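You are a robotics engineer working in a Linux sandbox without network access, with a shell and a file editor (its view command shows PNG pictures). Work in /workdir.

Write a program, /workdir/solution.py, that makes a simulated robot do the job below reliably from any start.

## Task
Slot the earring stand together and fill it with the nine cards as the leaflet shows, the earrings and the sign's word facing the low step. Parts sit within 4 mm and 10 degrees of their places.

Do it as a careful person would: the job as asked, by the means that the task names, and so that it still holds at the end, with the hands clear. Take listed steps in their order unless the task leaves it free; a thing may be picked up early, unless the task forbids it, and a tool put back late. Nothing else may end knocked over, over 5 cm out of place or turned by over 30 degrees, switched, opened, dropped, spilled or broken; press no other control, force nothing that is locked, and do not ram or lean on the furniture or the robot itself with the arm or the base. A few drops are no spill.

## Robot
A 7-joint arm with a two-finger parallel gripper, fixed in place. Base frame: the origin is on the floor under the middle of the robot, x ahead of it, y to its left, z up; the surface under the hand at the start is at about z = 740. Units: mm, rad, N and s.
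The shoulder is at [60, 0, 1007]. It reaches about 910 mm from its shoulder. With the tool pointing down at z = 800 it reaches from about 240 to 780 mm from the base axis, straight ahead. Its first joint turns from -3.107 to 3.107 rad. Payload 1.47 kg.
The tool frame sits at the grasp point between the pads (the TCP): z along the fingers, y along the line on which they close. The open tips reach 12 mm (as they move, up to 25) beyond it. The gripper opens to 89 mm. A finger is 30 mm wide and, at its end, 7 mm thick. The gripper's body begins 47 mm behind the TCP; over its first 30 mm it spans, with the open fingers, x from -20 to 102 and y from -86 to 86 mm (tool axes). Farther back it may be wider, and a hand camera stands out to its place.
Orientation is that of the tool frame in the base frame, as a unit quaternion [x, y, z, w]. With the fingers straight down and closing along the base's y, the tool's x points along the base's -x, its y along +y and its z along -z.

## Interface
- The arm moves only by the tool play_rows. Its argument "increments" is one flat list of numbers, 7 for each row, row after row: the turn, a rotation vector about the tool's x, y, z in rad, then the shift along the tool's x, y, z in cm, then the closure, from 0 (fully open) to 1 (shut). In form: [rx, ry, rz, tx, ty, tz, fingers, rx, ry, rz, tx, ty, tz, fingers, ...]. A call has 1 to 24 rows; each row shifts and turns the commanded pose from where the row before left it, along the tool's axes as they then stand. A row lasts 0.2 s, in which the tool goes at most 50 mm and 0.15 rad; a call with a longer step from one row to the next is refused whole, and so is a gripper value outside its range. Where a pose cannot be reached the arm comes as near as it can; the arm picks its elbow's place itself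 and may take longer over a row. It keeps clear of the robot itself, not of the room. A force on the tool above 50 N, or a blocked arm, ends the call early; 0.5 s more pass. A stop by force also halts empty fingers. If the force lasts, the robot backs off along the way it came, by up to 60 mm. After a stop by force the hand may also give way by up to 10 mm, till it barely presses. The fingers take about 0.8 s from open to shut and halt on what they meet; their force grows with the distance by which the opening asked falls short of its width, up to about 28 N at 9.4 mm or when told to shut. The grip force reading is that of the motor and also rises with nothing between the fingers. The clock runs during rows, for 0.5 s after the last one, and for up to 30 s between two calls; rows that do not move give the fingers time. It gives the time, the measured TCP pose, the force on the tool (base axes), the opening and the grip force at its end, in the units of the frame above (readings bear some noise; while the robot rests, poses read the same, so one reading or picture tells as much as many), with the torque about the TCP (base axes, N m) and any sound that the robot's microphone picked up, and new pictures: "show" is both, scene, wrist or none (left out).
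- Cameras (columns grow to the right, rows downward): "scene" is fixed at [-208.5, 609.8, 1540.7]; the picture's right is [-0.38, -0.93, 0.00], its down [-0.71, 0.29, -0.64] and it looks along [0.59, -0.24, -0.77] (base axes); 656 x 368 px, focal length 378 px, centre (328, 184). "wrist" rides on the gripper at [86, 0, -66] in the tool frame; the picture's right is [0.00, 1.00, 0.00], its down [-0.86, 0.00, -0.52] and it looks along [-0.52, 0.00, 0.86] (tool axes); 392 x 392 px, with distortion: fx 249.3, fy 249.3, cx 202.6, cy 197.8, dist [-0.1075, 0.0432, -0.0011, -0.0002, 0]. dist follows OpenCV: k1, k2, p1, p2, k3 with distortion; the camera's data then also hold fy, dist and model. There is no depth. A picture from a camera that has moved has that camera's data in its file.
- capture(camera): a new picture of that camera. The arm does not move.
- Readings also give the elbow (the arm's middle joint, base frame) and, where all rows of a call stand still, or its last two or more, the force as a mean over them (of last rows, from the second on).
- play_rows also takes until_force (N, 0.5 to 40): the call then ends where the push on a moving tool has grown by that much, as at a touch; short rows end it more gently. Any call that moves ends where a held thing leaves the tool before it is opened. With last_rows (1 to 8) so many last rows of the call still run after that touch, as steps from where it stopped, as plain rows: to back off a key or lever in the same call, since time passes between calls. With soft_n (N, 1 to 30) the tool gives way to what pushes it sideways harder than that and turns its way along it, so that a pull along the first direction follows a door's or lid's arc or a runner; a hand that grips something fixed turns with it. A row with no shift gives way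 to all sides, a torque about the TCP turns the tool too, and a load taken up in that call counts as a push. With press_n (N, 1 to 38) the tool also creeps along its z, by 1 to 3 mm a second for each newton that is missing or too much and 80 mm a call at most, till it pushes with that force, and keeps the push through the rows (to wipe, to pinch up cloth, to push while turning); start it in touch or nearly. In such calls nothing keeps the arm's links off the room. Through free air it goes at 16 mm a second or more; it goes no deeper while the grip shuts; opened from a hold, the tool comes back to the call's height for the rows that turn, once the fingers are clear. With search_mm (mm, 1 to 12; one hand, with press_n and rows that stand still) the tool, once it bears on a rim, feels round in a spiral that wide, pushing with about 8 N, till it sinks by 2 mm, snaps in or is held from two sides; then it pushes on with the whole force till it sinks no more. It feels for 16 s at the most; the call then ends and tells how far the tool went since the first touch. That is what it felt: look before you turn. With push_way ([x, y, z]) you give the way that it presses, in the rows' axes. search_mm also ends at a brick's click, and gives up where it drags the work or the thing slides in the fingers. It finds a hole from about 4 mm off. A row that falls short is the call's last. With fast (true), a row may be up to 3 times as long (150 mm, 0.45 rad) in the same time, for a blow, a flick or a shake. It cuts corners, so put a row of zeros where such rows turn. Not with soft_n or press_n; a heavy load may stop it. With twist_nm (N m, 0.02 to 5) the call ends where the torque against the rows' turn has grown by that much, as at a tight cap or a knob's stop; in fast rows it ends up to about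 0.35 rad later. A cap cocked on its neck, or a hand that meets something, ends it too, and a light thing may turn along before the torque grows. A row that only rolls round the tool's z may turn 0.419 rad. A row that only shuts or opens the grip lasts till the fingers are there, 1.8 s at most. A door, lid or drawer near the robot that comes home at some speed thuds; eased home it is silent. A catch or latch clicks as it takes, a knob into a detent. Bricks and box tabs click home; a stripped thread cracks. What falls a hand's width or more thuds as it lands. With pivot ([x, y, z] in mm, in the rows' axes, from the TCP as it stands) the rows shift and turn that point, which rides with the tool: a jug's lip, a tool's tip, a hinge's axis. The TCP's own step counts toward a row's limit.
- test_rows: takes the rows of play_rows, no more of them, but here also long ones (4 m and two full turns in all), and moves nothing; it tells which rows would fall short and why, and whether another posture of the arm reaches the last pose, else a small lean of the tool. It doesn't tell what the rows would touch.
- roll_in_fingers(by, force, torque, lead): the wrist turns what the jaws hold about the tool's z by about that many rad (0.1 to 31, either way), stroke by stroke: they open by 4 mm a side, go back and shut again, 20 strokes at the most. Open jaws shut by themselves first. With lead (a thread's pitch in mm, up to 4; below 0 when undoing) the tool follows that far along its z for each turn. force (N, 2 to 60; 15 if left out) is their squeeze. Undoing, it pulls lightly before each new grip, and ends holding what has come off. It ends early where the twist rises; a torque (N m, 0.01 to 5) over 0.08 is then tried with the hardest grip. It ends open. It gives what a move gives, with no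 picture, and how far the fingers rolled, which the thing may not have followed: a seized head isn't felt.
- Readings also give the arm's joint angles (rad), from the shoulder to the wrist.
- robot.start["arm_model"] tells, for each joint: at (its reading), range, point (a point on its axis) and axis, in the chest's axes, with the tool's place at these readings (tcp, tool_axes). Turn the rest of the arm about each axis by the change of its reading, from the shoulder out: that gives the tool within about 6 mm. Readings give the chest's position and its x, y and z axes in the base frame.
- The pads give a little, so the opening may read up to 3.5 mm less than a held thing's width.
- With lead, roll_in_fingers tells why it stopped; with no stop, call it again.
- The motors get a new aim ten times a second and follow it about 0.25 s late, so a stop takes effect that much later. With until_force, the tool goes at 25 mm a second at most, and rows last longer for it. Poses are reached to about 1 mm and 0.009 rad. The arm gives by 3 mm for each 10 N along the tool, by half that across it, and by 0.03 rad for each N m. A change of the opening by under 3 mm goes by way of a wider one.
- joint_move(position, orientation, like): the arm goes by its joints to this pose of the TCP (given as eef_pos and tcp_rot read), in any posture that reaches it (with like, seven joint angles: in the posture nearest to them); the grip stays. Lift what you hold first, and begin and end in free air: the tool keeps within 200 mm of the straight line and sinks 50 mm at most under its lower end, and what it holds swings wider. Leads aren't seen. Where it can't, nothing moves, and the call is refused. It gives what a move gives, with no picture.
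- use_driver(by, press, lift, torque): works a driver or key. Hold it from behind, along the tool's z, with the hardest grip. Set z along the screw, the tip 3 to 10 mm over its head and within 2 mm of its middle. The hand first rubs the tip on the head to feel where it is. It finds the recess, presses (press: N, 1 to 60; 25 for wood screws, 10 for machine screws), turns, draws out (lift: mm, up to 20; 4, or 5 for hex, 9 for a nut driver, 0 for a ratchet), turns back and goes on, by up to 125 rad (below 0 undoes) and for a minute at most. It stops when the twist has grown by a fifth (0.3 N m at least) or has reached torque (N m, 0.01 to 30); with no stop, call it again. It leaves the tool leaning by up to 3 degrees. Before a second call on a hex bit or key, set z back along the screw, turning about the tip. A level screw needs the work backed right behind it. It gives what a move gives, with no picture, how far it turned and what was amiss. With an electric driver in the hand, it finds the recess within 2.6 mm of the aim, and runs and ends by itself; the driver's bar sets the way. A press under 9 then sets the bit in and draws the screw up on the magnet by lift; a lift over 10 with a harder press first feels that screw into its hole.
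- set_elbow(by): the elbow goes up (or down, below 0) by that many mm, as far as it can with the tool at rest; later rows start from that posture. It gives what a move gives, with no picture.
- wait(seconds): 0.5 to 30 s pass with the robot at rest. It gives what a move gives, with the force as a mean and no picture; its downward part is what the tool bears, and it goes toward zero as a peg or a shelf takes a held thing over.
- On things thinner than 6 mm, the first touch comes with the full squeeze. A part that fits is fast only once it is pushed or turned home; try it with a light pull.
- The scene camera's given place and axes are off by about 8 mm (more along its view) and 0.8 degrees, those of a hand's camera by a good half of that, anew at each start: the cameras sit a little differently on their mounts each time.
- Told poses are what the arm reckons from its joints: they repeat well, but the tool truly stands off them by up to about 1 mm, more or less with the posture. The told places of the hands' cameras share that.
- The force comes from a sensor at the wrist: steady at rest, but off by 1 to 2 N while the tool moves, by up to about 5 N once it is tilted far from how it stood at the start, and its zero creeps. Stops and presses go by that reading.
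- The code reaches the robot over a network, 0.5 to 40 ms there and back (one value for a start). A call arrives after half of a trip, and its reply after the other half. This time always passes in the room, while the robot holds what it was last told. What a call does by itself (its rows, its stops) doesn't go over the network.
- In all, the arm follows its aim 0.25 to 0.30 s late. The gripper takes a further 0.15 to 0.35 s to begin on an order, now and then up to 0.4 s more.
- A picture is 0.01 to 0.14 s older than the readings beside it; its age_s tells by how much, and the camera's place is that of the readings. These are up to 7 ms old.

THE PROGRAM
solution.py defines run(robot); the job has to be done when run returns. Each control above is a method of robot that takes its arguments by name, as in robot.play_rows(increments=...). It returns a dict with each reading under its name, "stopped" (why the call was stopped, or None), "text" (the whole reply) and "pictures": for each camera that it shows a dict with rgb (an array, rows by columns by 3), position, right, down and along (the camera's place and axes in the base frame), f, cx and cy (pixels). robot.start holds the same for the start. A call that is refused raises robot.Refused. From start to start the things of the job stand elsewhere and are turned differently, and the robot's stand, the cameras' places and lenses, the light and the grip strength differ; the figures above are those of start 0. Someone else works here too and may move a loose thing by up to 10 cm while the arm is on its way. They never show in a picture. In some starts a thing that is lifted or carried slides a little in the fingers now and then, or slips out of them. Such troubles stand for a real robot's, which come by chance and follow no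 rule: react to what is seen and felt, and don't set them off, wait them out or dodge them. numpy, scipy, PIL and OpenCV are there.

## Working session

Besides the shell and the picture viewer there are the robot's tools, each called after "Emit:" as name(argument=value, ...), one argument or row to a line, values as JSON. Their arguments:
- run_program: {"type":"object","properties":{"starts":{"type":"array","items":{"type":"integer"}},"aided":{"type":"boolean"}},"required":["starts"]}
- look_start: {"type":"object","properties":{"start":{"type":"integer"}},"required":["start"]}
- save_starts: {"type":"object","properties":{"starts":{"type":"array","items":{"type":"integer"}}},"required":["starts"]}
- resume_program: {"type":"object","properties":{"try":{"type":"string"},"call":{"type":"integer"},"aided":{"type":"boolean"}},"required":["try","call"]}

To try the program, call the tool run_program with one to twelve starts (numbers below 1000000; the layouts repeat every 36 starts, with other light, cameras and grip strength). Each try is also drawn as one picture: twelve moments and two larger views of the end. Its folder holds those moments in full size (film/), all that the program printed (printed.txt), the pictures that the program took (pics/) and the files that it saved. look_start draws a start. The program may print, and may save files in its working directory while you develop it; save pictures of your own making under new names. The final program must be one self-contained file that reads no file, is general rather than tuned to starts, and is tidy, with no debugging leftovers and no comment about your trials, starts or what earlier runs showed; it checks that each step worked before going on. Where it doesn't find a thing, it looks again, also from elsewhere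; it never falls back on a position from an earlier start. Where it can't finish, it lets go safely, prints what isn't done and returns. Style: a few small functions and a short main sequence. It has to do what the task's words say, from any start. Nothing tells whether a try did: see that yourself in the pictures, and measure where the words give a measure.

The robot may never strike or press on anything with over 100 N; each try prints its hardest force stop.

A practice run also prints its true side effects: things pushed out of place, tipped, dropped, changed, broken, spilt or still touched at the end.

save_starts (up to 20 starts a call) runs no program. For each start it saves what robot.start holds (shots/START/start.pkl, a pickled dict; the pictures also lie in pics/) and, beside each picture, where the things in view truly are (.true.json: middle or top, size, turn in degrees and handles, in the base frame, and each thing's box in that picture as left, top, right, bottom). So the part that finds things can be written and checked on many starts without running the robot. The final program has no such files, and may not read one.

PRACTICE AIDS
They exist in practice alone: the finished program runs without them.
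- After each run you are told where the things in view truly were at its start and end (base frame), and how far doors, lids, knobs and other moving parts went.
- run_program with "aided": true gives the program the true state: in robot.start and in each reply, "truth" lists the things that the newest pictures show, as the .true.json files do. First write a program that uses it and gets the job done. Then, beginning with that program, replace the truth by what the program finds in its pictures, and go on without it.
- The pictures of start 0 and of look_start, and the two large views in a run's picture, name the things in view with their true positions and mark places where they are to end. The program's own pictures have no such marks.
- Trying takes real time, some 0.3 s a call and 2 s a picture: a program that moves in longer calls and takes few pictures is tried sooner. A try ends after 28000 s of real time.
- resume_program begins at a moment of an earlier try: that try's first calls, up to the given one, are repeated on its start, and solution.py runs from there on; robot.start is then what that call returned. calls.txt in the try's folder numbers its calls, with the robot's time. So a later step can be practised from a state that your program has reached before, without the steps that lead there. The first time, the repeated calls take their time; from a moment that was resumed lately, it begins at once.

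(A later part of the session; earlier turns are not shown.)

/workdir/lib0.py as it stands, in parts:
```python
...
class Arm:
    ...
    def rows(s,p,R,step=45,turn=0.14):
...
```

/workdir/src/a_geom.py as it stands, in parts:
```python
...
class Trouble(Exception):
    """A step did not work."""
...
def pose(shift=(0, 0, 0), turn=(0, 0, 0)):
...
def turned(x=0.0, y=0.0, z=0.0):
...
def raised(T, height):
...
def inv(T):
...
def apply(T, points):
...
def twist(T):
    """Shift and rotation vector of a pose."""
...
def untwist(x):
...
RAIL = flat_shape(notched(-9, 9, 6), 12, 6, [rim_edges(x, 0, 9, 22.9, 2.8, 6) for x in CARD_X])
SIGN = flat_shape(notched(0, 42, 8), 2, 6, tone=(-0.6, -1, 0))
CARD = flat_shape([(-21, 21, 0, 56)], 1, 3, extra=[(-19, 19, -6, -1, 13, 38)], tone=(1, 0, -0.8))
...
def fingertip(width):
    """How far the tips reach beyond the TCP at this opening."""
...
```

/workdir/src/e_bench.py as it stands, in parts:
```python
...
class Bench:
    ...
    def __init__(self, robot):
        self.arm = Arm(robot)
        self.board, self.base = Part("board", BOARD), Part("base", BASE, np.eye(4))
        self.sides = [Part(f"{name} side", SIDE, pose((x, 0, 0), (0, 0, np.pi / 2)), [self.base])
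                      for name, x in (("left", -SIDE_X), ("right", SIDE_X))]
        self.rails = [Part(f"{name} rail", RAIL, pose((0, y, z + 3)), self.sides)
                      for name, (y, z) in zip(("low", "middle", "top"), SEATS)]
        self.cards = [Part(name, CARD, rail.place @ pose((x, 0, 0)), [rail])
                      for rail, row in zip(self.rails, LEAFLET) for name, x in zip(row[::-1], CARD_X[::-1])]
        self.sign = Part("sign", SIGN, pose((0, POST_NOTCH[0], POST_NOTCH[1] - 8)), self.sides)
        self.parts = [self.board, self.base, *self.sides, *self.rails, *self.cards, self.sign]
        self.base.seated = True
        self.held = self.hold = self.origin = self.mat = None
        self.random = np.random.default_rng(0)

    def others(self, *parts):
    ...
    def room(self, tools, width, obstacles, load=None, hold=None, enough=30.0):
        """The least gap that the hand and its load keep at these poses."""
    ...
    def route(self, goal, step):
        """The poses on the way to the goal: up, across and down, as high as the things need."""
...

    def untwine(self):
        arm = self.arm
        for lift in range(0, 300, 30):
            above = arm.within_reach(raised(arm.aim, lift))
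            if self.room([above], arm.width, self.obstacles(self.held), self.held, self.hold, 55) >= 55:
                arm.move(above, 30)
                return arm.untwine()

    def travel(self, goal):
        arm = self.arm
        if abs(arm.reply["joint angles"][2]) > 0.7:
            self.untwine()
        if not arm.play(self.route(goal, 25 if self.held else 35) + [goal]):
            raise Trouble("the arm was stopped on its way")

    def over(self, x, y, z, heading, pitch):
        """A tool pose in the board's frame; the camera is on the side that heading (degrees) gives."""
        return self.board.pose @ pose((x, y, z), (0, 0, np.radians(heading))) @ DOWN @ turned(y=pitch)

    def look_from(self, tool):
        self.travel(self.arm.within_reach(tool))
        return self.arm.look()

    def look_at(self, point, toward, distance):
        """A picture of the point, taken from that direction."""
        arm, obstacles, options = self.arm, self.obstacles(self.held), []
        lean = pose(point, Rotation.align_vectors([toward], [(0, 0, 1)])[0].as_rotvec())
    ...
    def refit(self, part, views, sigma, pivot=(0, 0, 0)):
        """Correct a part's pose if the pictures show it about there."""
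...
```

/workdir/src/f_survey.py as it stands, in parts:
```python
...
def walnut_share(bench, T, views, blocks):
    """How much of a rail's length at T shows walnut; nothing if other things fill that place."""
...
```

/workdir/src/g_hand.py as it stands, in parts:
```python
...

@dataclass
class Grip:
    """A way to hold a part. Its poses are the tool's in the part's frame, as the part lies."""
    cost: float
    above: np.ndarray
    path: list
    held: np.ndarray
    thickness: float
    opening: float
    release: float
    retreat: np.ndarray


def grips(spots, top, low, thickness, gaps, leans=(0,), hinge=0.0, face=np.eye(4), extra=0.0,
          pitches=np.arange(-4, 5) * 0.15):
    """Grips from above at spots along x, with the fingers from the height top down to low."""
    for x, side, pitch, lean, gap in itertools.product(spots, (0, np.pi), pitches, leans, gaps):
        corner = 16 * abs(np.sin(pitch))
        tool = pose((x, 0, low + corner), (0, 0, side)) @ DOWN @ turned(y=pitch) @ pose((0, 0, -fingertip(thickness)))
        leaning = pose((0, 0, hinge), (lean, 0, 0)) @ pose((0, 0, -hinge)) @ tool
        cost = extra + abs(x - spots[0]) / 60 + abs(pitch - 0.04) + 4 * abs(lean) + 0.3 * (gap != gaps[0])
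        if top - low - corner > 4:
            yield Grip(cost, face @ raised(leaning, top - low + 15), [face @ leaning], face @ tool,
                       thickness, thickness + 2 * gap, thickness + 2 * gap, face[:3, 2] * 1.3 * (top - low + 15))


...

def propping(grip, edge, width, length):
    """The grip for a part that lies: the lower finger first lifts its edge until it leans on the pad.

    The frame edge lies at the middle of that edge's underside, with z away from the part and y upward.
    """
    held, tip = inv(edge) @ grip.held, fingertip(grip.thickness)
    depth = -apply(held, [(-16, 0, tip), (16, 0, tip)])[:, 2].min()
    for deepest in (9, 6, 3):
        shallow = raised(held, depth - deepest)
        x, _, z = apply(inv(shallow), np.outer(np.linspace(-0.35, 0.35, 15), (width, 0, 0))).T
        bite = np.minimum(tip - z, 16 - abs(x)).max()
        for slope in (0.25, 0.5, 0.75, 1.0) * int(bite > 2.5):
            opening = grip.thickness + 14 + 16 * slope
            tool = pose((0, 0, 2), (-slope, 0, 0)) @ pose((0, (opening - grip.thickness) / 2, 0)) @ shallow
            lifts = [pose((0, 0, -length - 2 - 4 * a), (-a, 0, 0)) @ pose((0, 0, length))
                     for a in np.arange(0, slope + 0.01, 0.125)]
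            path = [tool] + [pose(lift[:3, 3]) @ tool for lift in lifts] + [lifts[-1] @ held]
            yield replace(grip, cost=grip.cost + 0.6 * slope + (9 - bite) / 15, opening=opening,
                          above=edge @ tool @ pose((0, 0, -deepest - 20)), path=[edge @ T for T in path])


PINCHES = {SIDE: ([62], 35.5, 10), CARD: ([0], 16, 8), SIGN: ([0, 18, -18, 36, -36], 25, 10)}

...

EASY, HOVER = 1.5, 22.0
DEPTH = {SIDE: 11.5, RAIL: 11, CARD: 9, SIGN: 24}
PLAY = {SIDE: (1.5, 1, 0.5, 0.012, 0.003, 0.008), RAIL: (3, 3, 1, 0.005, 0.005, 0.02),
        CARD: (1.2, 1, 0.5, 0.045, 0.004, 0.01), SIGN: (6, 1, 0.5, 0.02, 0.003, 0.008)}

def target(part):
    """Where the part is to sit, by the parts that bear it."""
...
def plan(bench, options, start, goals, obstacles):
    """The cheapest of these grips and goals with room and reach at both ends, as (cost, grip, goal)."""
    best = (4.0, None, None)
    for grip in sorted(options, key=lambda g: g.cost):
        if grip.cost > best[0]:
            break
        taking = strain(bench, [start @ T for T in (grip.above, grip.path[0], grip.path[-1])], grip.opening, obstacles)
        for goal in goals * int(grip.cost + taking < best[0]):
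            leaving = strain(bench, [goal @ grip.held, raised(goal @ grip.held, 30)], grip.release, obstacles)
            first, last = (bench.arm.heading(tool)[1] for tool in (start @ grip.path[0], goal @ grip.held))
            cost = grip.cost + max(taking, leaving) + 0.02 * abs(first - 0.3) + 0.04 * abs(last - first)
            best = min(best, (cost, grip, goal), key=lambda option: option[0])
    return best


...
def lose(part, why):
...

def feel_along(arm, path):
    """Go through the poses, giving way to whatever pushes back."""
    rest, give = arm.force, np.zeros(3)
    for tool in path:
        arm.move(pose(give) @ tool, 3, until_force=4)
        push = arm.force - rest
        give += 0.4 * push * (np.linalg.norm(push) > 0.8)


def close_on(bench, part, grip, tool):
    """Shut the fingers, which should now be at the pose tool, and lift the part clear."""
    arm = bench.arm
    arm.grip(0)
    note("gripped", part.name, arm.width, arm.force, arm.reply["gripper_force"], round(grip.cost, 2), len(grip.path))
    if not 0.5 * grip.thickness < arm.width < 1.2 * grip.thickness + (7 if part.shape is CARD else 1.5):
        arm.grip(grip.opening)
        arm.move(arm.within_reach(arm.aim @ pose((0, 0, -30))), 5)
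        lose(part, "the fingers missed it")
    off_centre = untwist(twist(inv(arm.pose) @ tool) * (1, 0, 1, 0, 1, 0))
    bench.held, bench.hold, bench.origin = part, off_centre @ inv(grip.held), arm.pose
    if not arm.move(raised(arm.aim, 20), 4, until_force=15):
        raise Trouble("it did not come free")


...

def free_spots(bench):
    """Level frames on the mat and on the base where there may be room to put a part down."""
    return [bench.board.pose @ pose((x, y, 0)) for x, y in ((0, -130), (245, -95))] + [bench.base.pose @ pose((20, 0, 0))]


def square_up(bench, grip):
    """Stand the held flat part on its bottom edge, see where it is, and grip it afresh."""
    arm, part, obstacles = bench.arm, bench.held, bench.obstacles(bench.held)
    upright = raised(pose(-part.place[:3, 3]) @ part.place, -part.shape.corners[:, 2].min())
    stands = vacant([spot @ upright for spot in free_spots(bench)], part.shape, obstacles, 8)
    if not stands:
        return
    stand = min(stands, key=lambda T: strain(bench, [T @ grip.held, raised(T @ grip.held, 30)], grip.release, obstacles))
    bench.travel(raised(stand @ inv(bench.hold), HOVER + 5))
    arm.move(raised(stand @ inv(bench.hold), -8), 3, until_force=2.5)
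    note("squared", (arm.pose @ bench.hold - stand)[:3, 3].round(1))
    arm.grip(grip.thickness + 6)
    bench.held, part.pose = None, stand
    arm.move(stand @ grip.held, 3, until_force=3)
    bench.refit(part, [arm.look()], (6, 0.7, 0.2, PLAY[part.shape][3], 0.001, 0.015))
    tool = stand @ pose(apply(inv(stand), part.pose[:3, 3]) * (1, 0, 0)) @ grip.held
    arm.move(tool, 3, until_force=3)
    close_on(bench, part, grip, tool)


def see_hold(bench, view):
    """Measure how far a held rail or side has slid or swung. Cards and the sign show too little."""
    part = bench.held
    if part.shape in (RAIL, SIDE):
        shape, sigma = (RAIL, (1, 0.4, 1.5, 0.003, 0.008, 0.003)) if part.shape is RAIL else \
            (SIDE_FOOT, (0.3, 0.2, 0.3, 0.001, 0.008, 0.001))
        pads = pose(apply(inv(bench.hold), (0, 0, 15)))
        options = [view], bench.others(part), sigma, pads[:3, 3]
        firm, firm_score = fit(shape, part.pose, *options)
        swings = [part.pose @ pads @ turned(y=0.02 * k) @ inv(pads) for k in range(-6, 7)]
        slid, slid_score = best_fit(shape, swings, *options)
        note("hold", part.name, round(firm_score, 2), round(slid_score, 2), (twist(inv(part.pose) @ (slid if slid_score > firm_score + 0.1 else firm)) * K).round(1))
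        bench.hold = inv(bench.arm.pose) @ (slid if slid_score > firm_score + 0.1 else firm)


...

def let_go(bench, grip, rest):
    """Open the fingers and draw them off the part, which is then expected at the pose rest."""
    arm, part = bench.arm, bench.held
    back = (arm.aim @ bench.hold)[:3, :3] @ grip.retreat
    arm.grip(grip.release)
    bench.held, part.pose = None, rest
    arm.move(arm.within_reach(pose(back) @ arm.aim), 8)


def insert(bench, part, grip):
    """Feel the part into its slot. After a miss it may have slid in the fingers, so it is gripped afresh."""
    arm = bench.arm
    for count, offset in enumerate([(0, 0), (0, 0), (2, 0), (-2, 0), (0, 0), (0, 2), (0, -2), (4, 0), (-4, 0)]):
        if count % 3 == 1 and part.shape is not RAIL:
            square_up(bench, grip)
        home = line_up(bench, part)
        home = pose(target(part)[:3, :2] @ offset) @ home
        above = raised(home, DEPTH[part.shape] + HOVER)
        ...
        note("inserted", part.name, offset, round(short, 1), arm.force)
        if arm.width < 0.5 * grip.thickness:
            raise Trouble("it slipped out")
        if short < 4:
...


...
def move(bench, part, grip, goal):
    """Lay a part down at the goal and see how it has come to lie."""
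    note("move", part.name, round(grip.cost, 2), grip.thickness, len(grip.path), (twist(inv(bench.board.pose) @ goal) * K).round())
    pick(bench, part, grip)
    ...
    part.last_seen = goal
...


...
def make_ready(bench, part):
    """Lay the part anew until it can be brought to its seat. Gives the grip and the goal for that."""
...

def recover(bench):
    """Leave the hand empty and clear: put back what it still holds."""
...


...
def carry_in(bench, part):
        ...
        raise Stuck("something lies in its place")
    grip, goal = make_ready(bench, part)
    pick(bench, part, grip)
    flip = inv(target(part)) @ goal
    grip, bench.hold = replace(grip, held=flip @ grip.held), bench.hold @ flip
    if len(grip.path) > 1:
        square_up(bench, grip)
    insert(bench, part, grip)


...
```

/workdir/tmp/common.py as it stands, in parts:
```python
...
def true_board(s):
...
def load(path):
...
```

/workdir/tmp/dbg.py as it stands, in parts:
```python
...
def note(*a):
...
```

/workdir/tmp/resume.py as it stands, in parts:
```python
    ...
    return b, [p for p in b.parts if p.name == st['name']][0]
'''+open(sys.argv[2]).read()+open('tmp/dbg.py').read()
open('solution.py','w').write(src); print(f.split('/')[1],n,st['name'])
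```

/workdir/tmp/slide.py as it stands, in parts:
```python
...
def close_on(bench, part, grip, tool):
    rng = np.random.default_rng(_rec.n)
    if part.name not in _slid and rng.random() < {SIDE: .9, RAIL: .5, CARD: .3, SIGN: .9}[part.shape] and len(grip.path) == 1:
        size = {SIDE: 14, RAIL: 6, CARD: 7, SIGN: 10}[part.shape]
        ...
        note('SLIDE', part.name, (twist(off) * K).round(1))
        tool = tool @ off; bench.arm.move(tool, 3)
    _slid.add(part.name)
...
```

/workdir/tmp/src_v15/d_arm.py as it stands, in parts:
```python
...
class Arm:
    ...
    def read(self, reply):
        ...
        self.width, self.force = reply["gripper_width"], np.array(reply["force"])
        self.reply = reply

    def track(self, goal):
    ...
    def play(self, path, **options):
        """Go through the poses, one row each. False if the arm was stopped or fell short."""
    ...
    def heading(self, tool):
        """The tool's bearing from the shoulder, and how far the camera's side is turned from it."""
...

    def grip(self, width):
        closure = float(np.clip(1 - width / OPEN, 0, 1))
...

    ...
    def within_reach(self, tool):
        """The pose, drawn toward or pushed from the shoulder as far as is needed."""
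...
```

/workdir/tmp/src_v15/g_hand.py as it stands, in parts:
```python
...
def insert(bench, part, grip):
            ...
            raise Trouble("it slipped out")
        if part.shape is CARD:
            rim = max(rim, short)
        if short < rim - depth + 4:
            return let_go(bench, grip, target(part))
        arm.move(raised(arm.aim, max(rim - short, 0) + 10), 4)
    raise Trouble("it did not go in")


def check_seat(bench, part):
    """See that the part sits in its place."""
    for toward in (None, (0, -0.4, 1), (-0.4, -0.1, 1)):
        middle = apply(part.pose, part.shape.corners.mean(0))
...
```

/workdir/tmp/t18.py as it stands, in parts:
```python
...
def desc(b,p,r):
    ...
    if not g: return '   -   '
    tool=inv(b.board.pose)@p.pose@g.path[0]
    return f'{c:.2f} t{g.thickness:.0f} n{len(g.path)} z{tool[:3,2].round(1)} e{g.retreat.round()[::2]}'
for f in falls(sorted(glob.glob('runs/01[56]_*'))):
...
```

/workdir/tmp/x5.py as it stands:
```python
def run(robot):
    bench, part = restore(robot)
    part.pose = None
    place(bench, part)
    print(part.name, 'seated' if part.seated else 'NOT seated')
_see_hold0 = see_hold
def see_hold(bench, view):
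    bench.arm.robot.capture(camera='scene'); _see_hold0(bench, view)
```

```bash
cd /workdir && python - <<'E'
exec(open('/workdir/tmp/common.py').read())
L=load('runs/024_start34/log.pkl'); m=L[0][2]['arm_model']
print({k:v for k,v in m.items() if k not in ('at','range','point','axis')})
TB=true_board(34)
for i in (354,355,356,357,358,368,369,370,371,372,373,374,375,376,377,378,379,380,381):
    r=L[i][2]
    if 'eef_pos' in r:
        T=inv(TB)@pose(r['eef_pos'],Rotation.from_quat(r['tcp_rot']).as_rotvec()); print(i,L[i][0],T[:3,3].round(),T[:3,2].round(2),T[:3,0].round(2),np.round(r['joint angles'],2),r['gripper_width'])
print([l for l in L[370][2]['text'].split('\n') if 'reach' in l], apply(inv(TB),(60,0,1007)))
E
```

```text
{'slides': [False, False, False, False, False, False, False], 'tcp': [456.2, -78.6, 16.0], 'tool_axes': [[-1.0, -0.0012, 0.001], [-0.0012, 1.0, 0.0007], [-0.001, 0.0007, -1.0]]}
354 play_rows [  46. -154.   98.] [-0.48  0.07 -0.88] [-0.27 -0.96  0.06] [ 0.81 -0.51 -0.77  2.88  0.29  0.53 -3.  ] 24.1
355 joint_move [  46. -154.   98.] [-0.48  0.07 -0.88] [-0.27 -0.96  0.06] [ 1.06 -0.7  -1.13  2.88 -0.26  0.52 -2.62] 24.1
356 play_rows [  14. -175.   98.] [-0.21 -0.07 -0.98] [-0.78  0.62  0.12] [ 0.65 -0.36 -0.31  2.77  0.17  0.72 -0.68] 24.1
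357 play_rows [ -76. -115.   97.] [-0.13  0.79 -0.6 ] [0.95 0.27 0.15] [ 2.09  0.44 -1.01  2.91  0.7  -0.66  1.74] 24.1
358 play_rows [ -14. -223.   37.] [ 0.3   0.85 -0.44] [ 0.95 -0.26  0.14] [ 2.28  0.92 -0.57  2.53  2.29 -0.63  1.27] 24.1
368 play_rows [  -8. -185.   40.] [ 0.3   0.84 -0.45] [ 0.95 -0.26  0.14] [ 2.25  0.96 -0.65  2.56  2.18 -0.52  1.3 ] 2.0
369 play_rows [  -7. -185.   59.] [ 0.3   0.84 -0.45] [ 0.95 -0.26  0.14] [ 2.26  0.89 -0.69  2.59  2.16 -0.56  1.27] 2.0
370 play_rows [233. -81.  87.] [-0.18 -0.62 -0.76] [ 0.84 -0.5   0.21] [-0.32  1.03  0.19  1.18  3.06 -1.65 -1.1 ] 2.0
371 play_rows [  -8. -186.   62.] [ 0.29  0.84 -0.46] [ 0.96 -0.26  0.14] [ 1.1   0.67  0.31  2.68  1.62 -1.27  1.63] 2.0
372 play_rows [  -8. -185.   62.] [ 0.3   0.84 -0.45] [ 0.95 -0.26  0.15] [ 1.1   0.68  0.3   2.68  1.62 -1.28  1.62] 2.0
373 play_rows [  -7. -185.   39.] [ 0.3   0.84 -0.45] [ 0.95 -0.26  0.15] [ 1.12  0.78  0.28  2.65  1.58 -1.29  1.7 ] 2.0
374 play_rows [  -7. -185.   40.] [ 0.3   0.84 -0.45] [ 0.95 -0.26  0.15] [ 1.12  0.78  0.28  2.65  1.58 -1.29  1.7 ] 11.9
375 play_rows [ -18. -167.   84.] [ 0.3   0.84 -0.45] [ 0.95 -0.26  0.15] [ 1.07  0.59  0.29  2.64  1.62 -1.26  1.5 ] 11.9
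376 play_rows [ -18. -168.   84.] [ 0.3   0.84 -0.45] [ 0.95 -0.26  0.15] [ 1.07  0.59  0.29  2.64  1.62 -1.26  1.5 ] 88.7
377 play_rows [ -11. -206.  230.] [-0.61  0.12 -0.78] [0.07 0.99 0.1 ] [ 1.87 -1.27 -0.86  2.52  2.3  -1.02 -1.7 ] 88.7
378 play_rows [  -4. -245.  230.] [-0.02 -0.24 -0.97] [-0.99 -0.1   0.04] [ 2.54 -1.2  -1.09  2.19  2.39 -1.65 -3.06] 88.7
379 play_rows [  -5. -247.  238.] [-0.02 -0.24 -0.97] [-0.99 -0.1   0.04] [ 2.55 -1.19 -1.07  2.18  2.41 -1.66 -3.05] 88.7
380 play_rows [  -5. -247.  238.] [-0.02 -0.24 -0.97] [-0.99 -0.1   0.04] [ 2.55 -1.19 -1.07  2.18  2.41 -1.66 -3.05] 88.7
381 joint_move [  -4. -247.  238.] [-0.02 -0.24 -0.97] [-0.99 -0.1   0.04] [ 0.55 -0.57 -0.01  2.47  0.13  1.44 -1.17] 88.7
['out of reach, approached as far as the arm can: row 22 (row 22: joint 5, 6 at its end (1 is at the shoulder); short by 10.0 mm and 0.07 rad)'] [ 155. -455.  255.]
```

```bash
cd /workdir && cp -r src tmp/src_v24 && python - <<'E'
def edit(p):
    global s,path
    if 'path' in globals(): open(path,'w').write(s)
    path=p; s=open(p).read() if p else None
def rep(a,b):
    global s
    assert a in s, a
    s=s.replace(a,b)
def sub(a,b,new):
    global s
    i=s.index(a); j=s.index(b,i) if b else len(s)
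    s=s[:i]+new+s[j:]
edit('src/g_hand.py')
sub('@dataclass','def grips(','''@dataclass
class Grip:
    """A way to hold a part. Its poses are the tool's in the part's frame.

    The fingers come from above to at, shut, and go through lifts. The part then hangs as taken
    says; held is the same, or the deeper grip that it needs before it is seated.
    """
    cost: float
    above: np.ndarray
    at: np.ndarray
    lifts: list
    taken: np.ndarray
    held: np.ndarray
    thickness: float
    opening: float
    release: float
    retreat: np.ndarray


''')
rep("face @ raised(leaning, top - low + 15), [face @ leaning], face @ tool,","face @ raised(leaning, top - low + 15), face @ leaning, [], face @ tool, face @ tool,")
sub('def propping(','PINCHES =','''def edge_pinches(grip, edge, width, length):
    """The grip for a part that lies: slanting fingers pinch its jutting edge and raise it till it lines up.

    The frame edge lies at the middle of that edge's underside, with z away from the part and y upward.
    """
    held, tip = inv(edge) @ grip.held, fingertip(grip.thickness)
    depth = -apply(held, [(-16, 0, tip), (16, 0, tip)])[:, 2].min()
    for deepest in (9, 6.5, 4):
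        shallow = raised(held, depth - deepest)
        x, _, z = apply(inv(shallow), np.outer(np.linspace(-0.35, 0.35, 15), (width, 0, 0))).T
        bite = np.minimum(tip - z, 16 - abs(x)).max()
        for slope in (0, 0.2, 0.4, 0.55, 0.7, 0.85, 1.0) * int(bite > 3.5):
            skewed = grip.thickness / np.cos(slope) + deepest * np.tan(slope)
            tool = turned(x=-slope) @ pose((0, (skewed - grip.thickness) / 2, 0)) @ shallow
            lifts = [edge @ pose((0, length * np.sin(a), length * (np.cos(a) - 1))) @ tool
                     for a in np.linspace(0, slope, 10)]
            yield replace(grip, cost=grip.cost + 0.3 + 0.6 * slope + (9 - bite) / 15, opening=skewed + 8, lifts=lifts,
                          above=edge @ tool @ pose((0, 0, -deepest - 20)), at=edge @ tool, taken=edge @ shallow)


''')
rep("propping(grip, edge","edge_pinches(grip, edge")
rep("(grip.above, grip.path[0], grip.path[-1])","(grip.above, grip.at, *grip.lifts[-1:])")
rep("start @ grip.path[0]","start @ grip.at")
sub('def feel_along(','def free_spots(','''def close_on(bench, part, grip, path):
    """Shut the fingers at the first of these poses, go through the others, and lift the part clear."""
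    arm = bench.arm
    arm.grip(0)
    note("shut", arm.width, arm.force)
    arm.play(path[1:], until_force=12)
    note("gripped", part.name, arm.width, arm.force, arm.reply["gripper_force"], round(grip.cost, 2), len(path))
    off_centre = untwist(twist(inv(arm.pose) @ path[-1]) * (1, 0, 1, 0, 1, 0) * (len(path) == 1))
    bench.held, bench.grip, bench.hold, bench.origin = part, grip, off_centre @ inv(grip.taken), arm.pose
    if not 0.5 * grip.thickness < arm.width < 1.2 * grip.thickness + (7 if part.shape is CARD else 2):
        let_go(bench, part.pose)
        lose(part, "the fingers missed it")
    if not arm.move(raised(arm.aim, 20), 4, until_force=15):
        raise Trouble("it did not come free")


def see_face(bench, part):
    """Measure where an upright flat part stands, which a look along its edge doesn't tell."""
    front = part.pose[:3, 1] * np.sign(part.pose[:3, 1] @ (bench.arm.shoulder - part.pose[:3, 3]))
    for toward in (0.7 * front + (0, 0, 1), -0.5 * front + (0, 0, 1)):
        view = bench.look_at(apply(part.pose, part.shape.middle), toward, 230)
        if bench.refit(part, [view], (8, 1.5, 0.4, 0.015, 0.002, 0.015)):
            return
    lose(part, "it has been moved")


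def pick(bench, part, grip):
    arm = bench.arm
    arm.grip(grip.opening)
    view = bench.look_from(part.pose @ grip.above)
    seen = bench.refit(part, [view], PLAY[part.shape])
    if part.shape is RAIL and not (seen and walnut_share(bench, part.pose, [view], bench.others(part)) > 0.7):
        lose(part, "it has been moved")
    above, path = arm.within_reach(part.pose @ grip.above), [part.pose @ T for T in (grip.at, *grip.lifts)]
    arm.move(above)
    if not arm.move(path[0], 4, until_force=5) and np.linalg.norm((arm.pose - path[0])[:3, 3]) > 3:
        arm.move(above)
        lose(part, "the fingers met something")
    close_on(bench, part, grip, path)


''')
rep("def square_up(bench, grip):","def square_up(bench):")
rep('''see where it is, and grip it afresh."""
    arm, part, obstacles = bench.arm, bench.held, bench.obstacles(bench.held)''','''so that it can be gripped afresh."""
    arm, part, grip, obstacles = bench.arm, bench.held, bench.grip, bench.obstacles(bench.held)''')
sub('''    arm.grip(grip.thickness + 6)
    bench.held, part.pose = None, stand''','def see_hold(','''    if part.shape is CARD:
        arm.grip(grip.thickness + 5)
        arm.move(stand @ grip.held, 3, until_force=3)
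        close_on(bench, part, replace(grip, taken=grip.held, lifts=[]), [stand @ grip.held])
    else:
        let_go(bench, stand)
        see_face(bench, part)
        take(bench, part)


''')
sub('def let_go(','    back = ','''def let_go(bench, rest):
    """Open the fingers and draw them off the part, which is then expected at the pose rest."""
    arm, part, grip = bench.arm, bench.held, bench.grip
''')
rep("let_go(bench, grip, ","let_go(bench, ")
rep("def insert(bench, part, grip):","def insert(bench, part):")
rep("[(0, 0), (0, 0), (2, 0), (-2, 0), (0, 0), (0, 2), (0, -2), (4, 0), (-4, 0)]","PROBES")
rep('''        if count % 3 == 1 and part.shape is not RAIL:
            square_up(bench, grip)
''','''        if bench.grip.lifts or count % 3 == 1 and part.shape is not RAIL:
            square_up(bench)
''')
rep("        if arm.width < 0.5 * grip.thickness:\n            raise","        if arm.width < 0.5 * bench.grip.thickness:\n            raise")
rep("EASY, HOVER = 1.5, 22.0\n","EASY, HOVER = 1.5, 22.0\nPROBES = [(0, 0), (0, 0), (2.5, 0), (-2.5, 0), (0, 0), (5, 0), (-5, 0), (0, 0), (0, 2), (0, -2), (8, 0), (-8, 0)]\n")
rep("SIGN: (6, 1, 0.5, 0.02, 0.003, 0.008)","SIGN: (0.1, 1, 0.3, 0.02, 0.003, 0.008)")
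rep("CARD: (1.2, 1, 0.5,","CARD: (0.7, 1, 0.5,")
rep("len(grip.path), (twist","len(grip.lifts), (twist")
rep('''    grip, goal = make_ready(bench, part)
    pick(bench, part, grip)
    flip = inv(target(part)) @ goal
    grip, bench.hold = replace(grip, held=flip @ grip.held), bench.hold @ flip
    if len(grip.path) > 1:
        square_up(bench, grip)
    insert(bench, part, grip)
''','''    if part.shape is SIGN and part.last_seen is None:
        see_face(bench, part)
    take(bench, part)
    insert(bench, part)
''')
rep('''def recover(''','''def take(bench, part):
    """Pick the part up in a grip that can seat it. A rail may go in either way round."""
    grip, goal = make_ready(bench, part)
    pick(bench, part, grip)
    flip = inv(target(part)) @ goal
    bench.grip, bench.hold = replace(grip, held=flip @ grip.held), bench.hold @ flip


def recover(''')
rep("(RAIL, (1, 0.4, 1.5, 0.003, 0.008, 0.003))","(RAIL, (1.2, 0.4, 1.5, 0.003, 0.008, 0.003))")
rep('''        swings = [part.pose @ pads @ turned(y=0.02 * k) @ inv(pads) for k in range(-6, 7)]
''','''        swings = [raised(part.pose, -sag) @ pads @ turned(y=0.02 * k) @ inv(pads)
                  for k in range(-5, 6) for sag in ((0, 5) if part.shape is RAIL else (0,))]
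''')
edit('src/e_bench.py')
rep("self.held = self.hold = ","self.held = self.grip = self.hold = ")
sub('    def untwine(','    def over(','''    def untwine(self):
        """Go up into free air and back to the usual posture. A flipped wrist swings wide in that."""
        arm, obstacles = self.arm, self.obstacles(self.held)
        gap = 150 if abs(arm.joints[4]) > 1.5 else 55
        for lift in range(0, 330, 30):
            above = arm.within_reach(raised(arm.aim, lift))
            if self.room([above], arm.width, obstacles, self.held, self.hold, gap) >= gap:
                break
        arm.move(above, 30)
        arm.untwine(above)

    def travel(self, goal):
        arm = self.arm
        for again in (False, True):
            if again or abs(arm.joints[2]) > 0.7 or abs(arm.joints[4]) > 1.8:
                self.untwine()
            arrived = arm.play(self.route(goal, 25 if self.held else 35) + [goal])
            if self.held and arm.width < 1:
                raise Trouble("it slipped out")
            if arrived:
                return
            if arm.reply["stopped"]:
                break
        raise Trouble("the arm was stopped on its way")

''')
edit('src/d_arm.py')
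sub('    def untwine(','    def grip(','''    def untwine(self, goal):
        """Reach the goal with the elbow on top; it drifts aside in the course of the rows."""
        bearing, turn = self.heading(goal)
        try:
            self.read(self.robot.joint_move(position=goal[:3, 3].tolist(),
                                            orientation=Rotation.from_matrix(goal[:3, :3]).as_quat().tolist(),
                                            like=[bearing, 0.3, 0, 1.7, 0, 1.1, -turn]))
        except self.robot.Refused:
            return
        self.aim, self.doubt = self.pose, 25 * self.SCATTER

''')
rep('''        self.reply = reply
''','''        self.joints, self.reply = reply["joint angles"], reply
''')
edit('tmp/slide.py')
s=s.replace("grip, tool):","grip, path):").replace("len(grip.path) == 1","len(path) == 1").replace("tool = tool @ off; bench.arm.move(tool, 3)","path = [path[0] @ off]; bench.arm.move(path[0], 3)").replace("grip, tool)","grip, path)")
edit('tmp/dbg.py'); rep("'spot')","'spot', 'looks_seated')")
edit('tmp/t18.py'); rep("g.path[0]","g.at"); rep("n{len(g.path)}","s{np.linalg.norm(twist(inv(g.at)@g.taken)[3:]):.2f} o{g.opening:.0f}")
edit(None)
E
cat > tmp/ed.py <<'E'
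import atexit
_s={}
def edit(p):
    global _p
    _p=p; _s.setdefault(p,open(p).read())
def rep(a,b):
    assert a in _s[_p], a
    _s[_p]=_s[_p].replace(a,b)
def sub(a,b,new):
    s=_s[_p]; i=s.index(a); j=s.index(b,i) if b else len(s); _s[_p]=s[:i]+new+s[j:]
def save():
    for p,s in _s.items(): open(p,'w').write(s)
E
python - <<'E'
exec(open('/workdir/tmp/common.py').read())
L=load('runs/024_start34/log.pkl'); print(repr(L[370][2]['stopped']), L[407][2]['gripper_width'], L[434][2]['gripper_width'])
E
head -5 tmp/x5.py > tmp/x6.py; OMP_NUM_THREADS=1 python tmp/t18.py 2>&1 | cut -c1-200 | tail -30; python tmp/resume.py 46:142 tmp/x6.py
```

```text
None 0.0 0.0
44:101 yellow disc | seat    -    | move 0.48 t2 s0.20 o12 z[-0.   1.  -0.2] e[ 0. 40.] [237. -95.  20.] 0 0s
44:126 teal disc | seat    -    | move    -    None 0 4s
44:188 teal drop | seat    -    | move 2.25 t2 s1.00 o22 z[ 0.4 -0.1 -0.9] e[ 0. 40.] [  -5. -125.   20.] 0 4s
44:253 yellow bar | seat    -    | move 2.21 t2 s1.00 o22 z[-0.7 -0.  -0.8] e[40.  0.] [249. -99.  15.] 0 4s
44:275 sign | seat    -    | move    -    None 1 8s
46:103 yellow disc | seat    -    | move 0.81 t2 s0.20 o11 z[0. 1. 0.] e[  0. -40.] [ 240. -100.   20.] 0 1s
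46:142 red disc | seat    -    | move 1.77 t2 s0.85 o18 z[ 0.6  0.1 -0.8] e[-40.  -0.] [241. -99.  15.] 0 6s
46:178 yellow drop | seat    -    | move 0.47 t2 s0.20 o12 z[-0.1  1.  -0.2] e[40.  0.] [241. -99.  15.] 0 2s
46:217 teal bar | seat    -    | move 0.86 t2 s0.85 o21 z[ 0.   0.1 -1. ] e[ 0. 40.] [ 240. -100.   20.] 0 0s
46:274 sign | seat 0.66 t4 s0.00 o24 z[-0.4 -0.  -0.9] e[ 0. 52.] | move 0.67 t4 s0.00 o24 z[-0.4 -0.  -0.9] e[ 0. 52.] [ 245. -107.   15.] 0 0s
48:126 teal disc | seat 3.32 t2 s1.00 o18 z[-0.   0.2 -1. ] e[ 0. 40.] | move 3.32 t2 s1.00 o18 z[-0.   0.2 -1. ] e[ 0. 40.] [ 240. -100.   20.] 0 7s
48:152 red disc | seat    -    | move 1.69 t2 s1.00 o26 z[ 0.4 -0.3 -0.9] e[-40.  -0.] [  -4. -126.   15.] 0 5s
48:179 red drop | seat    -    | move 0.83 t2 s0.00 o10 z[-0.1  0.9 -0.4] e[ 0. 40.] [ 240. -100.   20.] 0 0s
48:206 yellow drop | seat    -    | move    -    None 0 6s
48:288 sign | seat    -    | move 0.98 t4 s1.00 o29 z[ 0.  -0.1 -1. ] e[  0. -52.] [251. -95.  24.] 2 7s
57:147 red drop | seat    -    | move 0.59 t2 s0.40 o14 z[-0.  -0.5 -0.9] e[ 0. 40.] [250. -90.  20.] 0 0s
57:231 red bar | seat    -    | move 1.70 t2 s1.00 o18 z[ 0. -0. -1.] e[-40.  -0.] [ 245. -101.   15.] 0 6s
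57:270 sign | seat 0.23 t4 s0.00 o24 z[-0.1 -0.  -1. ] e[ 0. 52.] | move 0.24 t4 s0.00 o24 z[-0.1 -0.  -1. ] e[ 0. 52.] [ 245. -107.   15.] 0 0s
58:33 left side | seat    -    | move 0.32 t72 s0.00 o86 z[-0. -0. -1.] e[0. 0.] [  5. -53.  21.] 0 0s
59:110 left side | seat    -    | move 0.48 t6 s0.00 o26 z[ 0.   1.  -0.2] e[  0. -66.] [ 29. -14.  67.] 0 0s
62:50 right side | seat    -    | move 0.17 t72 s0.00 o86 z[ 0.   0.2 -1. ] e[0. 0.] [  5. -54.  21.] 0 0s
63:33 left side | seat    -    | move 0.11 t72 s0.00 o86 z[-0. -0. -1.] e[0. 0.] [  4. -53.  20.] 0 0s
015_start46 142 red disc
```

Emit:
resume_program(
  try="015_start46",
  call=142,
  aided=true,
)

```text
start 46: the program ran to its end; ended at 414 s after 39 calls; force stops 0; side effects: none; picture: runs/025_start46/film.png
truly, at the start (base frame, mm): stepped side middle [504.0, 441.0, 847.0], turned -45.0 degrees; stepped side middle [568.0, 377.0, 847.0], turned -45.0 degrees; slotted rail middle [385.0, 258.0, 761.0], turned -45.0 degrees; red disc earring card middle [77.0, 650.0, 786.0], turned -45.0 degrees; teal disc earring card middle [160.0, 645.0, 786.0], turned -45.0 degrees; yellow disc earring card middle [-5.0, 655.0, 786.0], turned -45.0 degrees; slotted rail middle [424.0, 296.0, 761.0], turned -45.0 degrees; teal drop earring card middle [72.0, 733.0, 786.0], turned -45.0 degrees; yellow drop earring card middle [82.0, 567.0, 786.0], turned -45.0 degrees; red drop earring card middle [121.0, 606.0, 786.0], turned -45.0 degrees; slotted rail middle [462.0, 334.0, 761.0], turned -45.0 degrees; yellow bar earring card middle [38.0, 611.0, 786.0], turned -45.0 degrees; red bar earring card middle [33.0, 694.0, 786.0], turned -45.0 degrees; teal bar earring card middle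 [116.0, 689.0, 786.0], turned -45.0 degrees; earrings sign middle [202.0, 760.0, 773.0], turned -45.0 degrees; earring stand board middle [308.0, 527.0, 753.0], turned -45.0 degrees
truly, at the end (base frame, mm): stepped side middle [266.0, 605.0, 851.0], turned -45.0 degrees; stepped side middle [386.0, 485.0, 851.0], turned -45.0 degrees; slotted rail middle [351.0, 570.0, 863.0], turned -45.0 degrees; red disc earring card middle [435.0, 306.0, 755.0], turned -179.0 degrees; teal disc earring card middle [284.0, 504.0, 823.0], turned -45.0 degrees; yellow disc earring card middle [-17.0, 602.0, 745.0], turned -46.0 degrees; slotted rail middle [320.0, 538.0, 829.0], turned -45.0 degrees; teal drop earring card middle [71.0, 732.0, 785.0], turned -45.0 degrees; yellow drop earring card middle [81.0, 566.0, 785.0], turned -45.0 degrees; red drop earring card middle [120.0, 605.0, 785.0], turned -45.0 degrees; slotted rail middle [289.0, 508.0, 795.0], turned -45.0 degrees; yellow bar earring card middle [37.0, 610.0, 785.0], turned -45.0 degrees; red bar earring card middle [32.0, 693.0, 785.0], turned -45.0 degrees; teal bar earring card middle [115.0, 688.0, 785.0], turned -45.0 degrees; earrings sign middle [202.0, 760.0, 773.0], turned -45.0 degrees; earring stand base middle [325.0, 545.0, 761.0], turned -45.0 degrees
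red disc: there is no room to grip it
red disc NOT seated
```

```bash
cd /workdir && wc -l src/*.py && cat src/a_geom.py && cat tmp/build.sh
```

```text
  252 src/a_geom.py
  192 src/b_vision.py
  190 src/c_search.py
  124 src/d_arm.py
  119 src/e_bench.py
  222 src/f_survey.py
  530 src/g_hand.py
 1629 total
"""Slot the earring stand together and fill it with the nine cards (mm, rad, N).

Every part is found by fitting its outline to the hand camera's pictures. Poses are
4x4 matrices in the base frame. A part's own x is its length, y its thickness, z up.
"""
import itertools
from dataclasses import dataclass, replace

import cv2
import numpy as np
from scipy.optimize import least_squares, linear_sum_assignment
from scipy.spatial.transform import Rotation

# The leaflet's plan: one row for each rail from the low step up, left to right.
LEAFLET = [["red disc", "teal disc", "yellow disc"],
           ["teal drop", "yellow drop", "red drop"],
           ["yellow bar", "red bar", "teal bar"]]
SIDE_X = 85.0
SEATS = [(-52.0, 22.0), (-8.0, 56.0), (36.0, 90.0)]
CARD_X = [-54.0, 0.0, 54.0]
POST_NOTCH = (64.8, 157.3)
TABLE, BOARD_THICKNESS = 740.0, 12.0


class Trouble(Exception):
    """A step did not work."""


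class Stuck(Trouble):
    """A step can't be done as things lie now."""


# ---------------------------------------------------------------- geometry

def pose(shift=(0, 0, 0), turn=(0, 0, 0)):
    T = np.eye(4)
    T[:3, :3] = cv2.Rodrigues(np.array(turn, float))[0]
    T[:3, 3] = shift
    return T


def turned(x=0.0, y=0.0, z=0.0):
    return pose(turn=(x, y, z))


def raised(T, height):
    return pose((0, 0, height)) @ T


def levelled(T):
    return pose(T[:3, 3], (0, 0, np.arctan2(T[1, 0], T[0, 0])))


def inv(T):
    return np.linalg.inv(T)


def apply(T, points):
    return np.asarray(points, float) @ T[:3, :3].T + T[:3, 3]


def twist(T):
    """Shift and rotation vector of a pose."""
    return np.r_[T[:3, 3], Rotation.from_matrix(T[:3, :3]).as_rotvec()]


def untwist(x):
    return pose(x[:3], x[3:6])


def unit(v):
    return v / np.maximum(np.linalg.norm(v, axis=-1, keepdims=True), 1e-9)


def wrap(angle):
    return (angle + np.pi) % (2 * np.pi) - np.pi


def outline_edges(outline, half, step):
    """Samples (point, tangent, two face normals) on the edges of an x-z outline, y = +-half."""
    corners = np.array([(x, 0, z) for x, z in outline], float)
    tangents = unit(np.roll(corners, -1, 0) - corners)
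    normals = np.cross([0, 1, 0], tangents)
    across = np.array([0.0, 1.0, 0.0])
    edges = []
    for i, corner in enumerate(corners):
        length = np.linalg.norm(corners[(i + 1) % len(corners)] - corner)
        for s, side in itertools.product(spread(length, step), (across, -across)):
            edges.append([corner + s * tangents[i] + half * side, tangents[i], normals[i], side])
        for s in spread(2 * half, step):
            edges.append([corner + (s - half) * across, across, normals[i - 1], normals[i]])
    return np.array(edges)


def spread(length, step):
    """Sample places along an edge; short edges are sampled more densely."""
    count = int(max(length / step, min(length / 1.5, 6), 2))
    return (np.arange(count) + 1) * length / (count + 1)


def box_edges(box, step):
    x0, x1, y0, y1, z0, z1 = box
    edges = outline_edges([(x0, z0), (x1, z0), (x1, z1), (x0, z1)], (y1 - y0) / 2, step)
    edges[:, 0, 1] += (y0 + y1) / 2
    return edges


def rim_edges(x, y, z, half_x, half_y, step):
    """Samples round a rectangle that is drawn on an upward face."""
    edges = box_edges((x - half_x, x + half_x, y - half_y, y + half_y, z - 1, z), step)
    edges = edges[edges[:, 0, 2] > z - 1e-6]
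    edges[:, 2:] = (0, 0, 1)
    return edges


class Shape:
    """Edge samples for seeing a thing, and boxes (x0, x1, y0, y1, z0, z1) that fill it.

    tone tells how it mostly differs from its background: lighter, redder, yellower.
    """

    def __init__(self, edges, boxes, tone=(0, 0, 0)):
        self.edges, self.tone = np.concatenate(edges), unit(np.array(tone, float))
        self.boxes = np.array(boxes, float)
        self.corners = np.array([c for b in self.boxes
                                 for c in itertools.product(b[:2], b[2:4], b[4:])])
        self.plate = self.boxes[self.boxes[:, 3] > 0]
        self.middle = self.edges[:, 0].mean(0)
        spans = np.var(self.edges[:, 0], 0)
        self.levers = np.sqrt(spans.sum() - spans)


def flat_shape(columns, half, step, marks=(), extra=(), tone=(0, 0, 0)):
    """A shape made of adjoining upright columns (x0, x1, bottom, top)."""
    under = [p for x0, x1, z, _ in columns for p in ((x0, z), (x1, z))]
    over = [p for x0, x1, _, z in columns for p in ((x0, z), (x1, z))]
    ring = under + over[::-1]
    outline = [p for p in ring if ring.count(p) == 1]
    boxes = [(x0, x1, -half, half, z0, z1) for x0, x1, z0, z1 in columns]
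    return Shape([outline_edges(outline, half, step), *marks], boxes + list(extra), tone)


def notched(bottom, top, depth):
    xs = [-100, -SIDE_X - 3.4, -SIDE_X + 3.4, SIDE_X - 3.4, SIDE_X + 3.4, 100]
    return [(xs[i], xs[i + 1], bottom + depth * (i % 2), top) for i in range(5)]


BASE = flat_shape([(-110, 110, -18, 0)], 80, 6,
                  [rim_edges(x, 0, 0, 4.7, 51.7, 12) for x in (-SIDE_X, SIDE_X)])
SIDE = flat_shape([(-72, -64.4, 0, 27), (-64.4, -50, 0, 22), (-50, -39.6, -11.5, 22),
                   (-39.6, -25.5, -11.5, 27), (-25.5, -20.4, -11.5, 61), (-20.4, 4.4, -11.5, 56),
                   (4.4, 18.5, -11.5, 61), (18.5, 23.6, -11.5, 95), (23.6, 48.4, -11.5, 90),
                   (48.4, 50, -11.5, 95), (50, 55.8, 0, 95), (55.8, 62.4, 0, 173.5),
                   (62.4, 67.2, 0, 157.3), (67.2, 73.7, 0, 173.5)], 3, 6, tone=(0.4, 0, 1))
SIDE_FOOT = Shape([SIDE.edges[SIDE.edges[:, 0, 2] < 45]], SIDE.boxes, SIDE.tone)
RAIL = flat_shape(notched(-9, 9, 6), 12, 6, [rim_edges(x, 0, 9, 22.9, 2.8, 6) for x in CARD_X])
SIGN = flat_shape(notched(0, 42, 8), 2, 6, tone=(-0.6, -1, 0))
CARD = flat_shape([(-21, 21, 0, 56)], 1, 3, extra=[(-19, 19, -6, -1, 13, 38)], tone=(1, 0, -0.8))

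# The board's own frame lies on its mat, under the middle of the base as it is laid out.
CARD_HOLDERS = [(x, y) for y in (-150, -95, -40) for x in (-312, -250, -188)]
SIDE_HOLDERS = [(200, 52), (290, 52)]
SIGN_HOLDER = (-240, 65)
HOLDERS = ([(-345, -155, y - 12, y + 12, 0, 14) for y in (-150, -95, -40)]
           + [(x - 12, x + 12, y - 62, y + 62, 0, 14) for x, y in SIDE_HOLDERS]
           + [(x - 8, x + 8, 53, 77, 0, 14) for x in (-295, -185)])
BOARD = Shape([rim_edges(0, -25, 0, 354, 149, 10)] + [box_edges(b, 10) for b in HOLDERS[:5]],
              [(-360, 360, -180, 130, -BOARD_THICKNESS, 0)] + HOLDERS)


class Part:
    """A thing with its pose and, for the stand's parts, its place on the base and what bears it."""

    def __init__(self, name, shape, place=None, supports=()):
        self.name, self.shape, self.place, self.supports = name, shape, place, supports
        self.pose, self.seated, self.last_seen, self.face_seen = None, False, None, True

    def forget(self):
        """The part has to be looked for before it is handled again."""
        if self.pose is not None:
            self.last_seen, self.pose, self.seated = self.pose, None, False


def joined(parts):
    """The shape of these parts when each is in its place."""
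    edges, boxes = [], []
    for part in parts:
        edges.append(part.shape.edges @ part.place[:3, :3].T)
        edges[-1][:, 0] += part.place[:3, 3]
        ends = np.stack([apply(part.place, part.shape.boxes[:, k::2]) for k in (0, 1)], 2)
        boxes.extend(np.sort(ends).reshape(-1, 6))
    return Shape(edges, boxes)


def solids(T, boxes):
    """Boxes in the base frame, as rows of middle, half size and the three axes."""
    boxes = np.asarray(boxes, float)
    low, high = boxes[:, ::2], boxes[:, 1::2]
    axes = np.broadcast_to(T[:3, :3].T, (len(boxes), 3, 3))
    return np.concatenate([apply(T, (low + high) / 2)[:, None], (high - low)[:, None] / 2, axes], 1)


def solids_of(parts):
    return np.concatenate([np.zeros((0, 5, 3))]
                          + [solids(p.pose, p.shape.boxes) for p in parts if p.pose is not None])


def clearance(ones, others, enough=30.0):
    """The least gap between two sets of solids along their separating axes."""
    reach = [np.einsum("nk,nkj->nj", s[:, 1], np.abs(s[:, 2:])) for s in (ones, others)]
    apart = np.abs(ones[:, None, 0] - others[None, :, 0]) - reach[0][:, None] - reach[1][None]
    i, j = np.nonzero(apart.max(2) < enough)
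    if not len(i):
        return enough
    a, b = ones[i], others[j]
    crossed = np.cross(a[:, 2:, None], b[:, None, 2:]).reshape(-1, 9, 3)
    axes = np.concatenate([a[:, 2:], b[:, 2:], unit(crossed + 1e-6)], 1)
    gaps = np.abs(axes @ (a[:, 0] - b[:, 0])[..., None])
    for s in (a, b):
        gaps -= np.abs(axes @ s[:, 2:].transpose(0, 2, 1)) @ s[:, 1, :, None]
    return min(enough, gaps.max(1).min())


def crossings(points, eye, blocks):
    """Where the lines from the eye (0) to the points (1) enter and leave each solid."""
    axes = blocks[:, 2:]
    start = np.einsum("bkj,bj->bk", axes, eye - blocks[:, 0])[:, :, None]
    rays = axes @ (points - eye).T + 1e-9
    half = blocks[:, 1, :, None]
    first, second = (-half - start) / rays, (half - start) / rays
    return np.maximum(np.minimum(first, second).max(1), 0), np.minimum(np.maximum(first, second).min(1), 1)


def hidden(points, eye, blocks):
    """Which points have a solid between them and the eye."""
    enter, leave = crossings(points, eye, blocks)
    return np.maximum(leave - enter, 0).sum(0) * np.linalg.norm(points - eye, axis=1) > 0.9


def fingertip(width):
    """How far the tips reach beyond the TCP at this opening."""
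    return np.sqrt(55 ** 2 - (width / 2 - 9) ** 2) - 30.5


def finger_boxes(width, margin=0.0):
    tip, inner = fingertip(width), width / 2
    boxes = [(-16, 16, inner, inner + 7, tip - 16, tip), (-16, 16, inner, inner + 12, tip - 39, tip - 16),
             (-19, 19, inner + 1, inner + 24, tip - 54, tip - 39), (-19, 19, inner + 5, inner + 42, -90, tip - 54)]
    boxes = np.array(boxes) + margin * np.array([-1, 1, 0, 1, -1, 1])
    return np.r_[boxes, boxes[:, [0, 1, 3, 2, 4, 5]] * [1, 1, -1, -1, 1, 1]]


cd /workdir; cat src/*.py tmp/dbg.py > solution.py; python -m pyflakes solution.py 2>/dev/null | head
```

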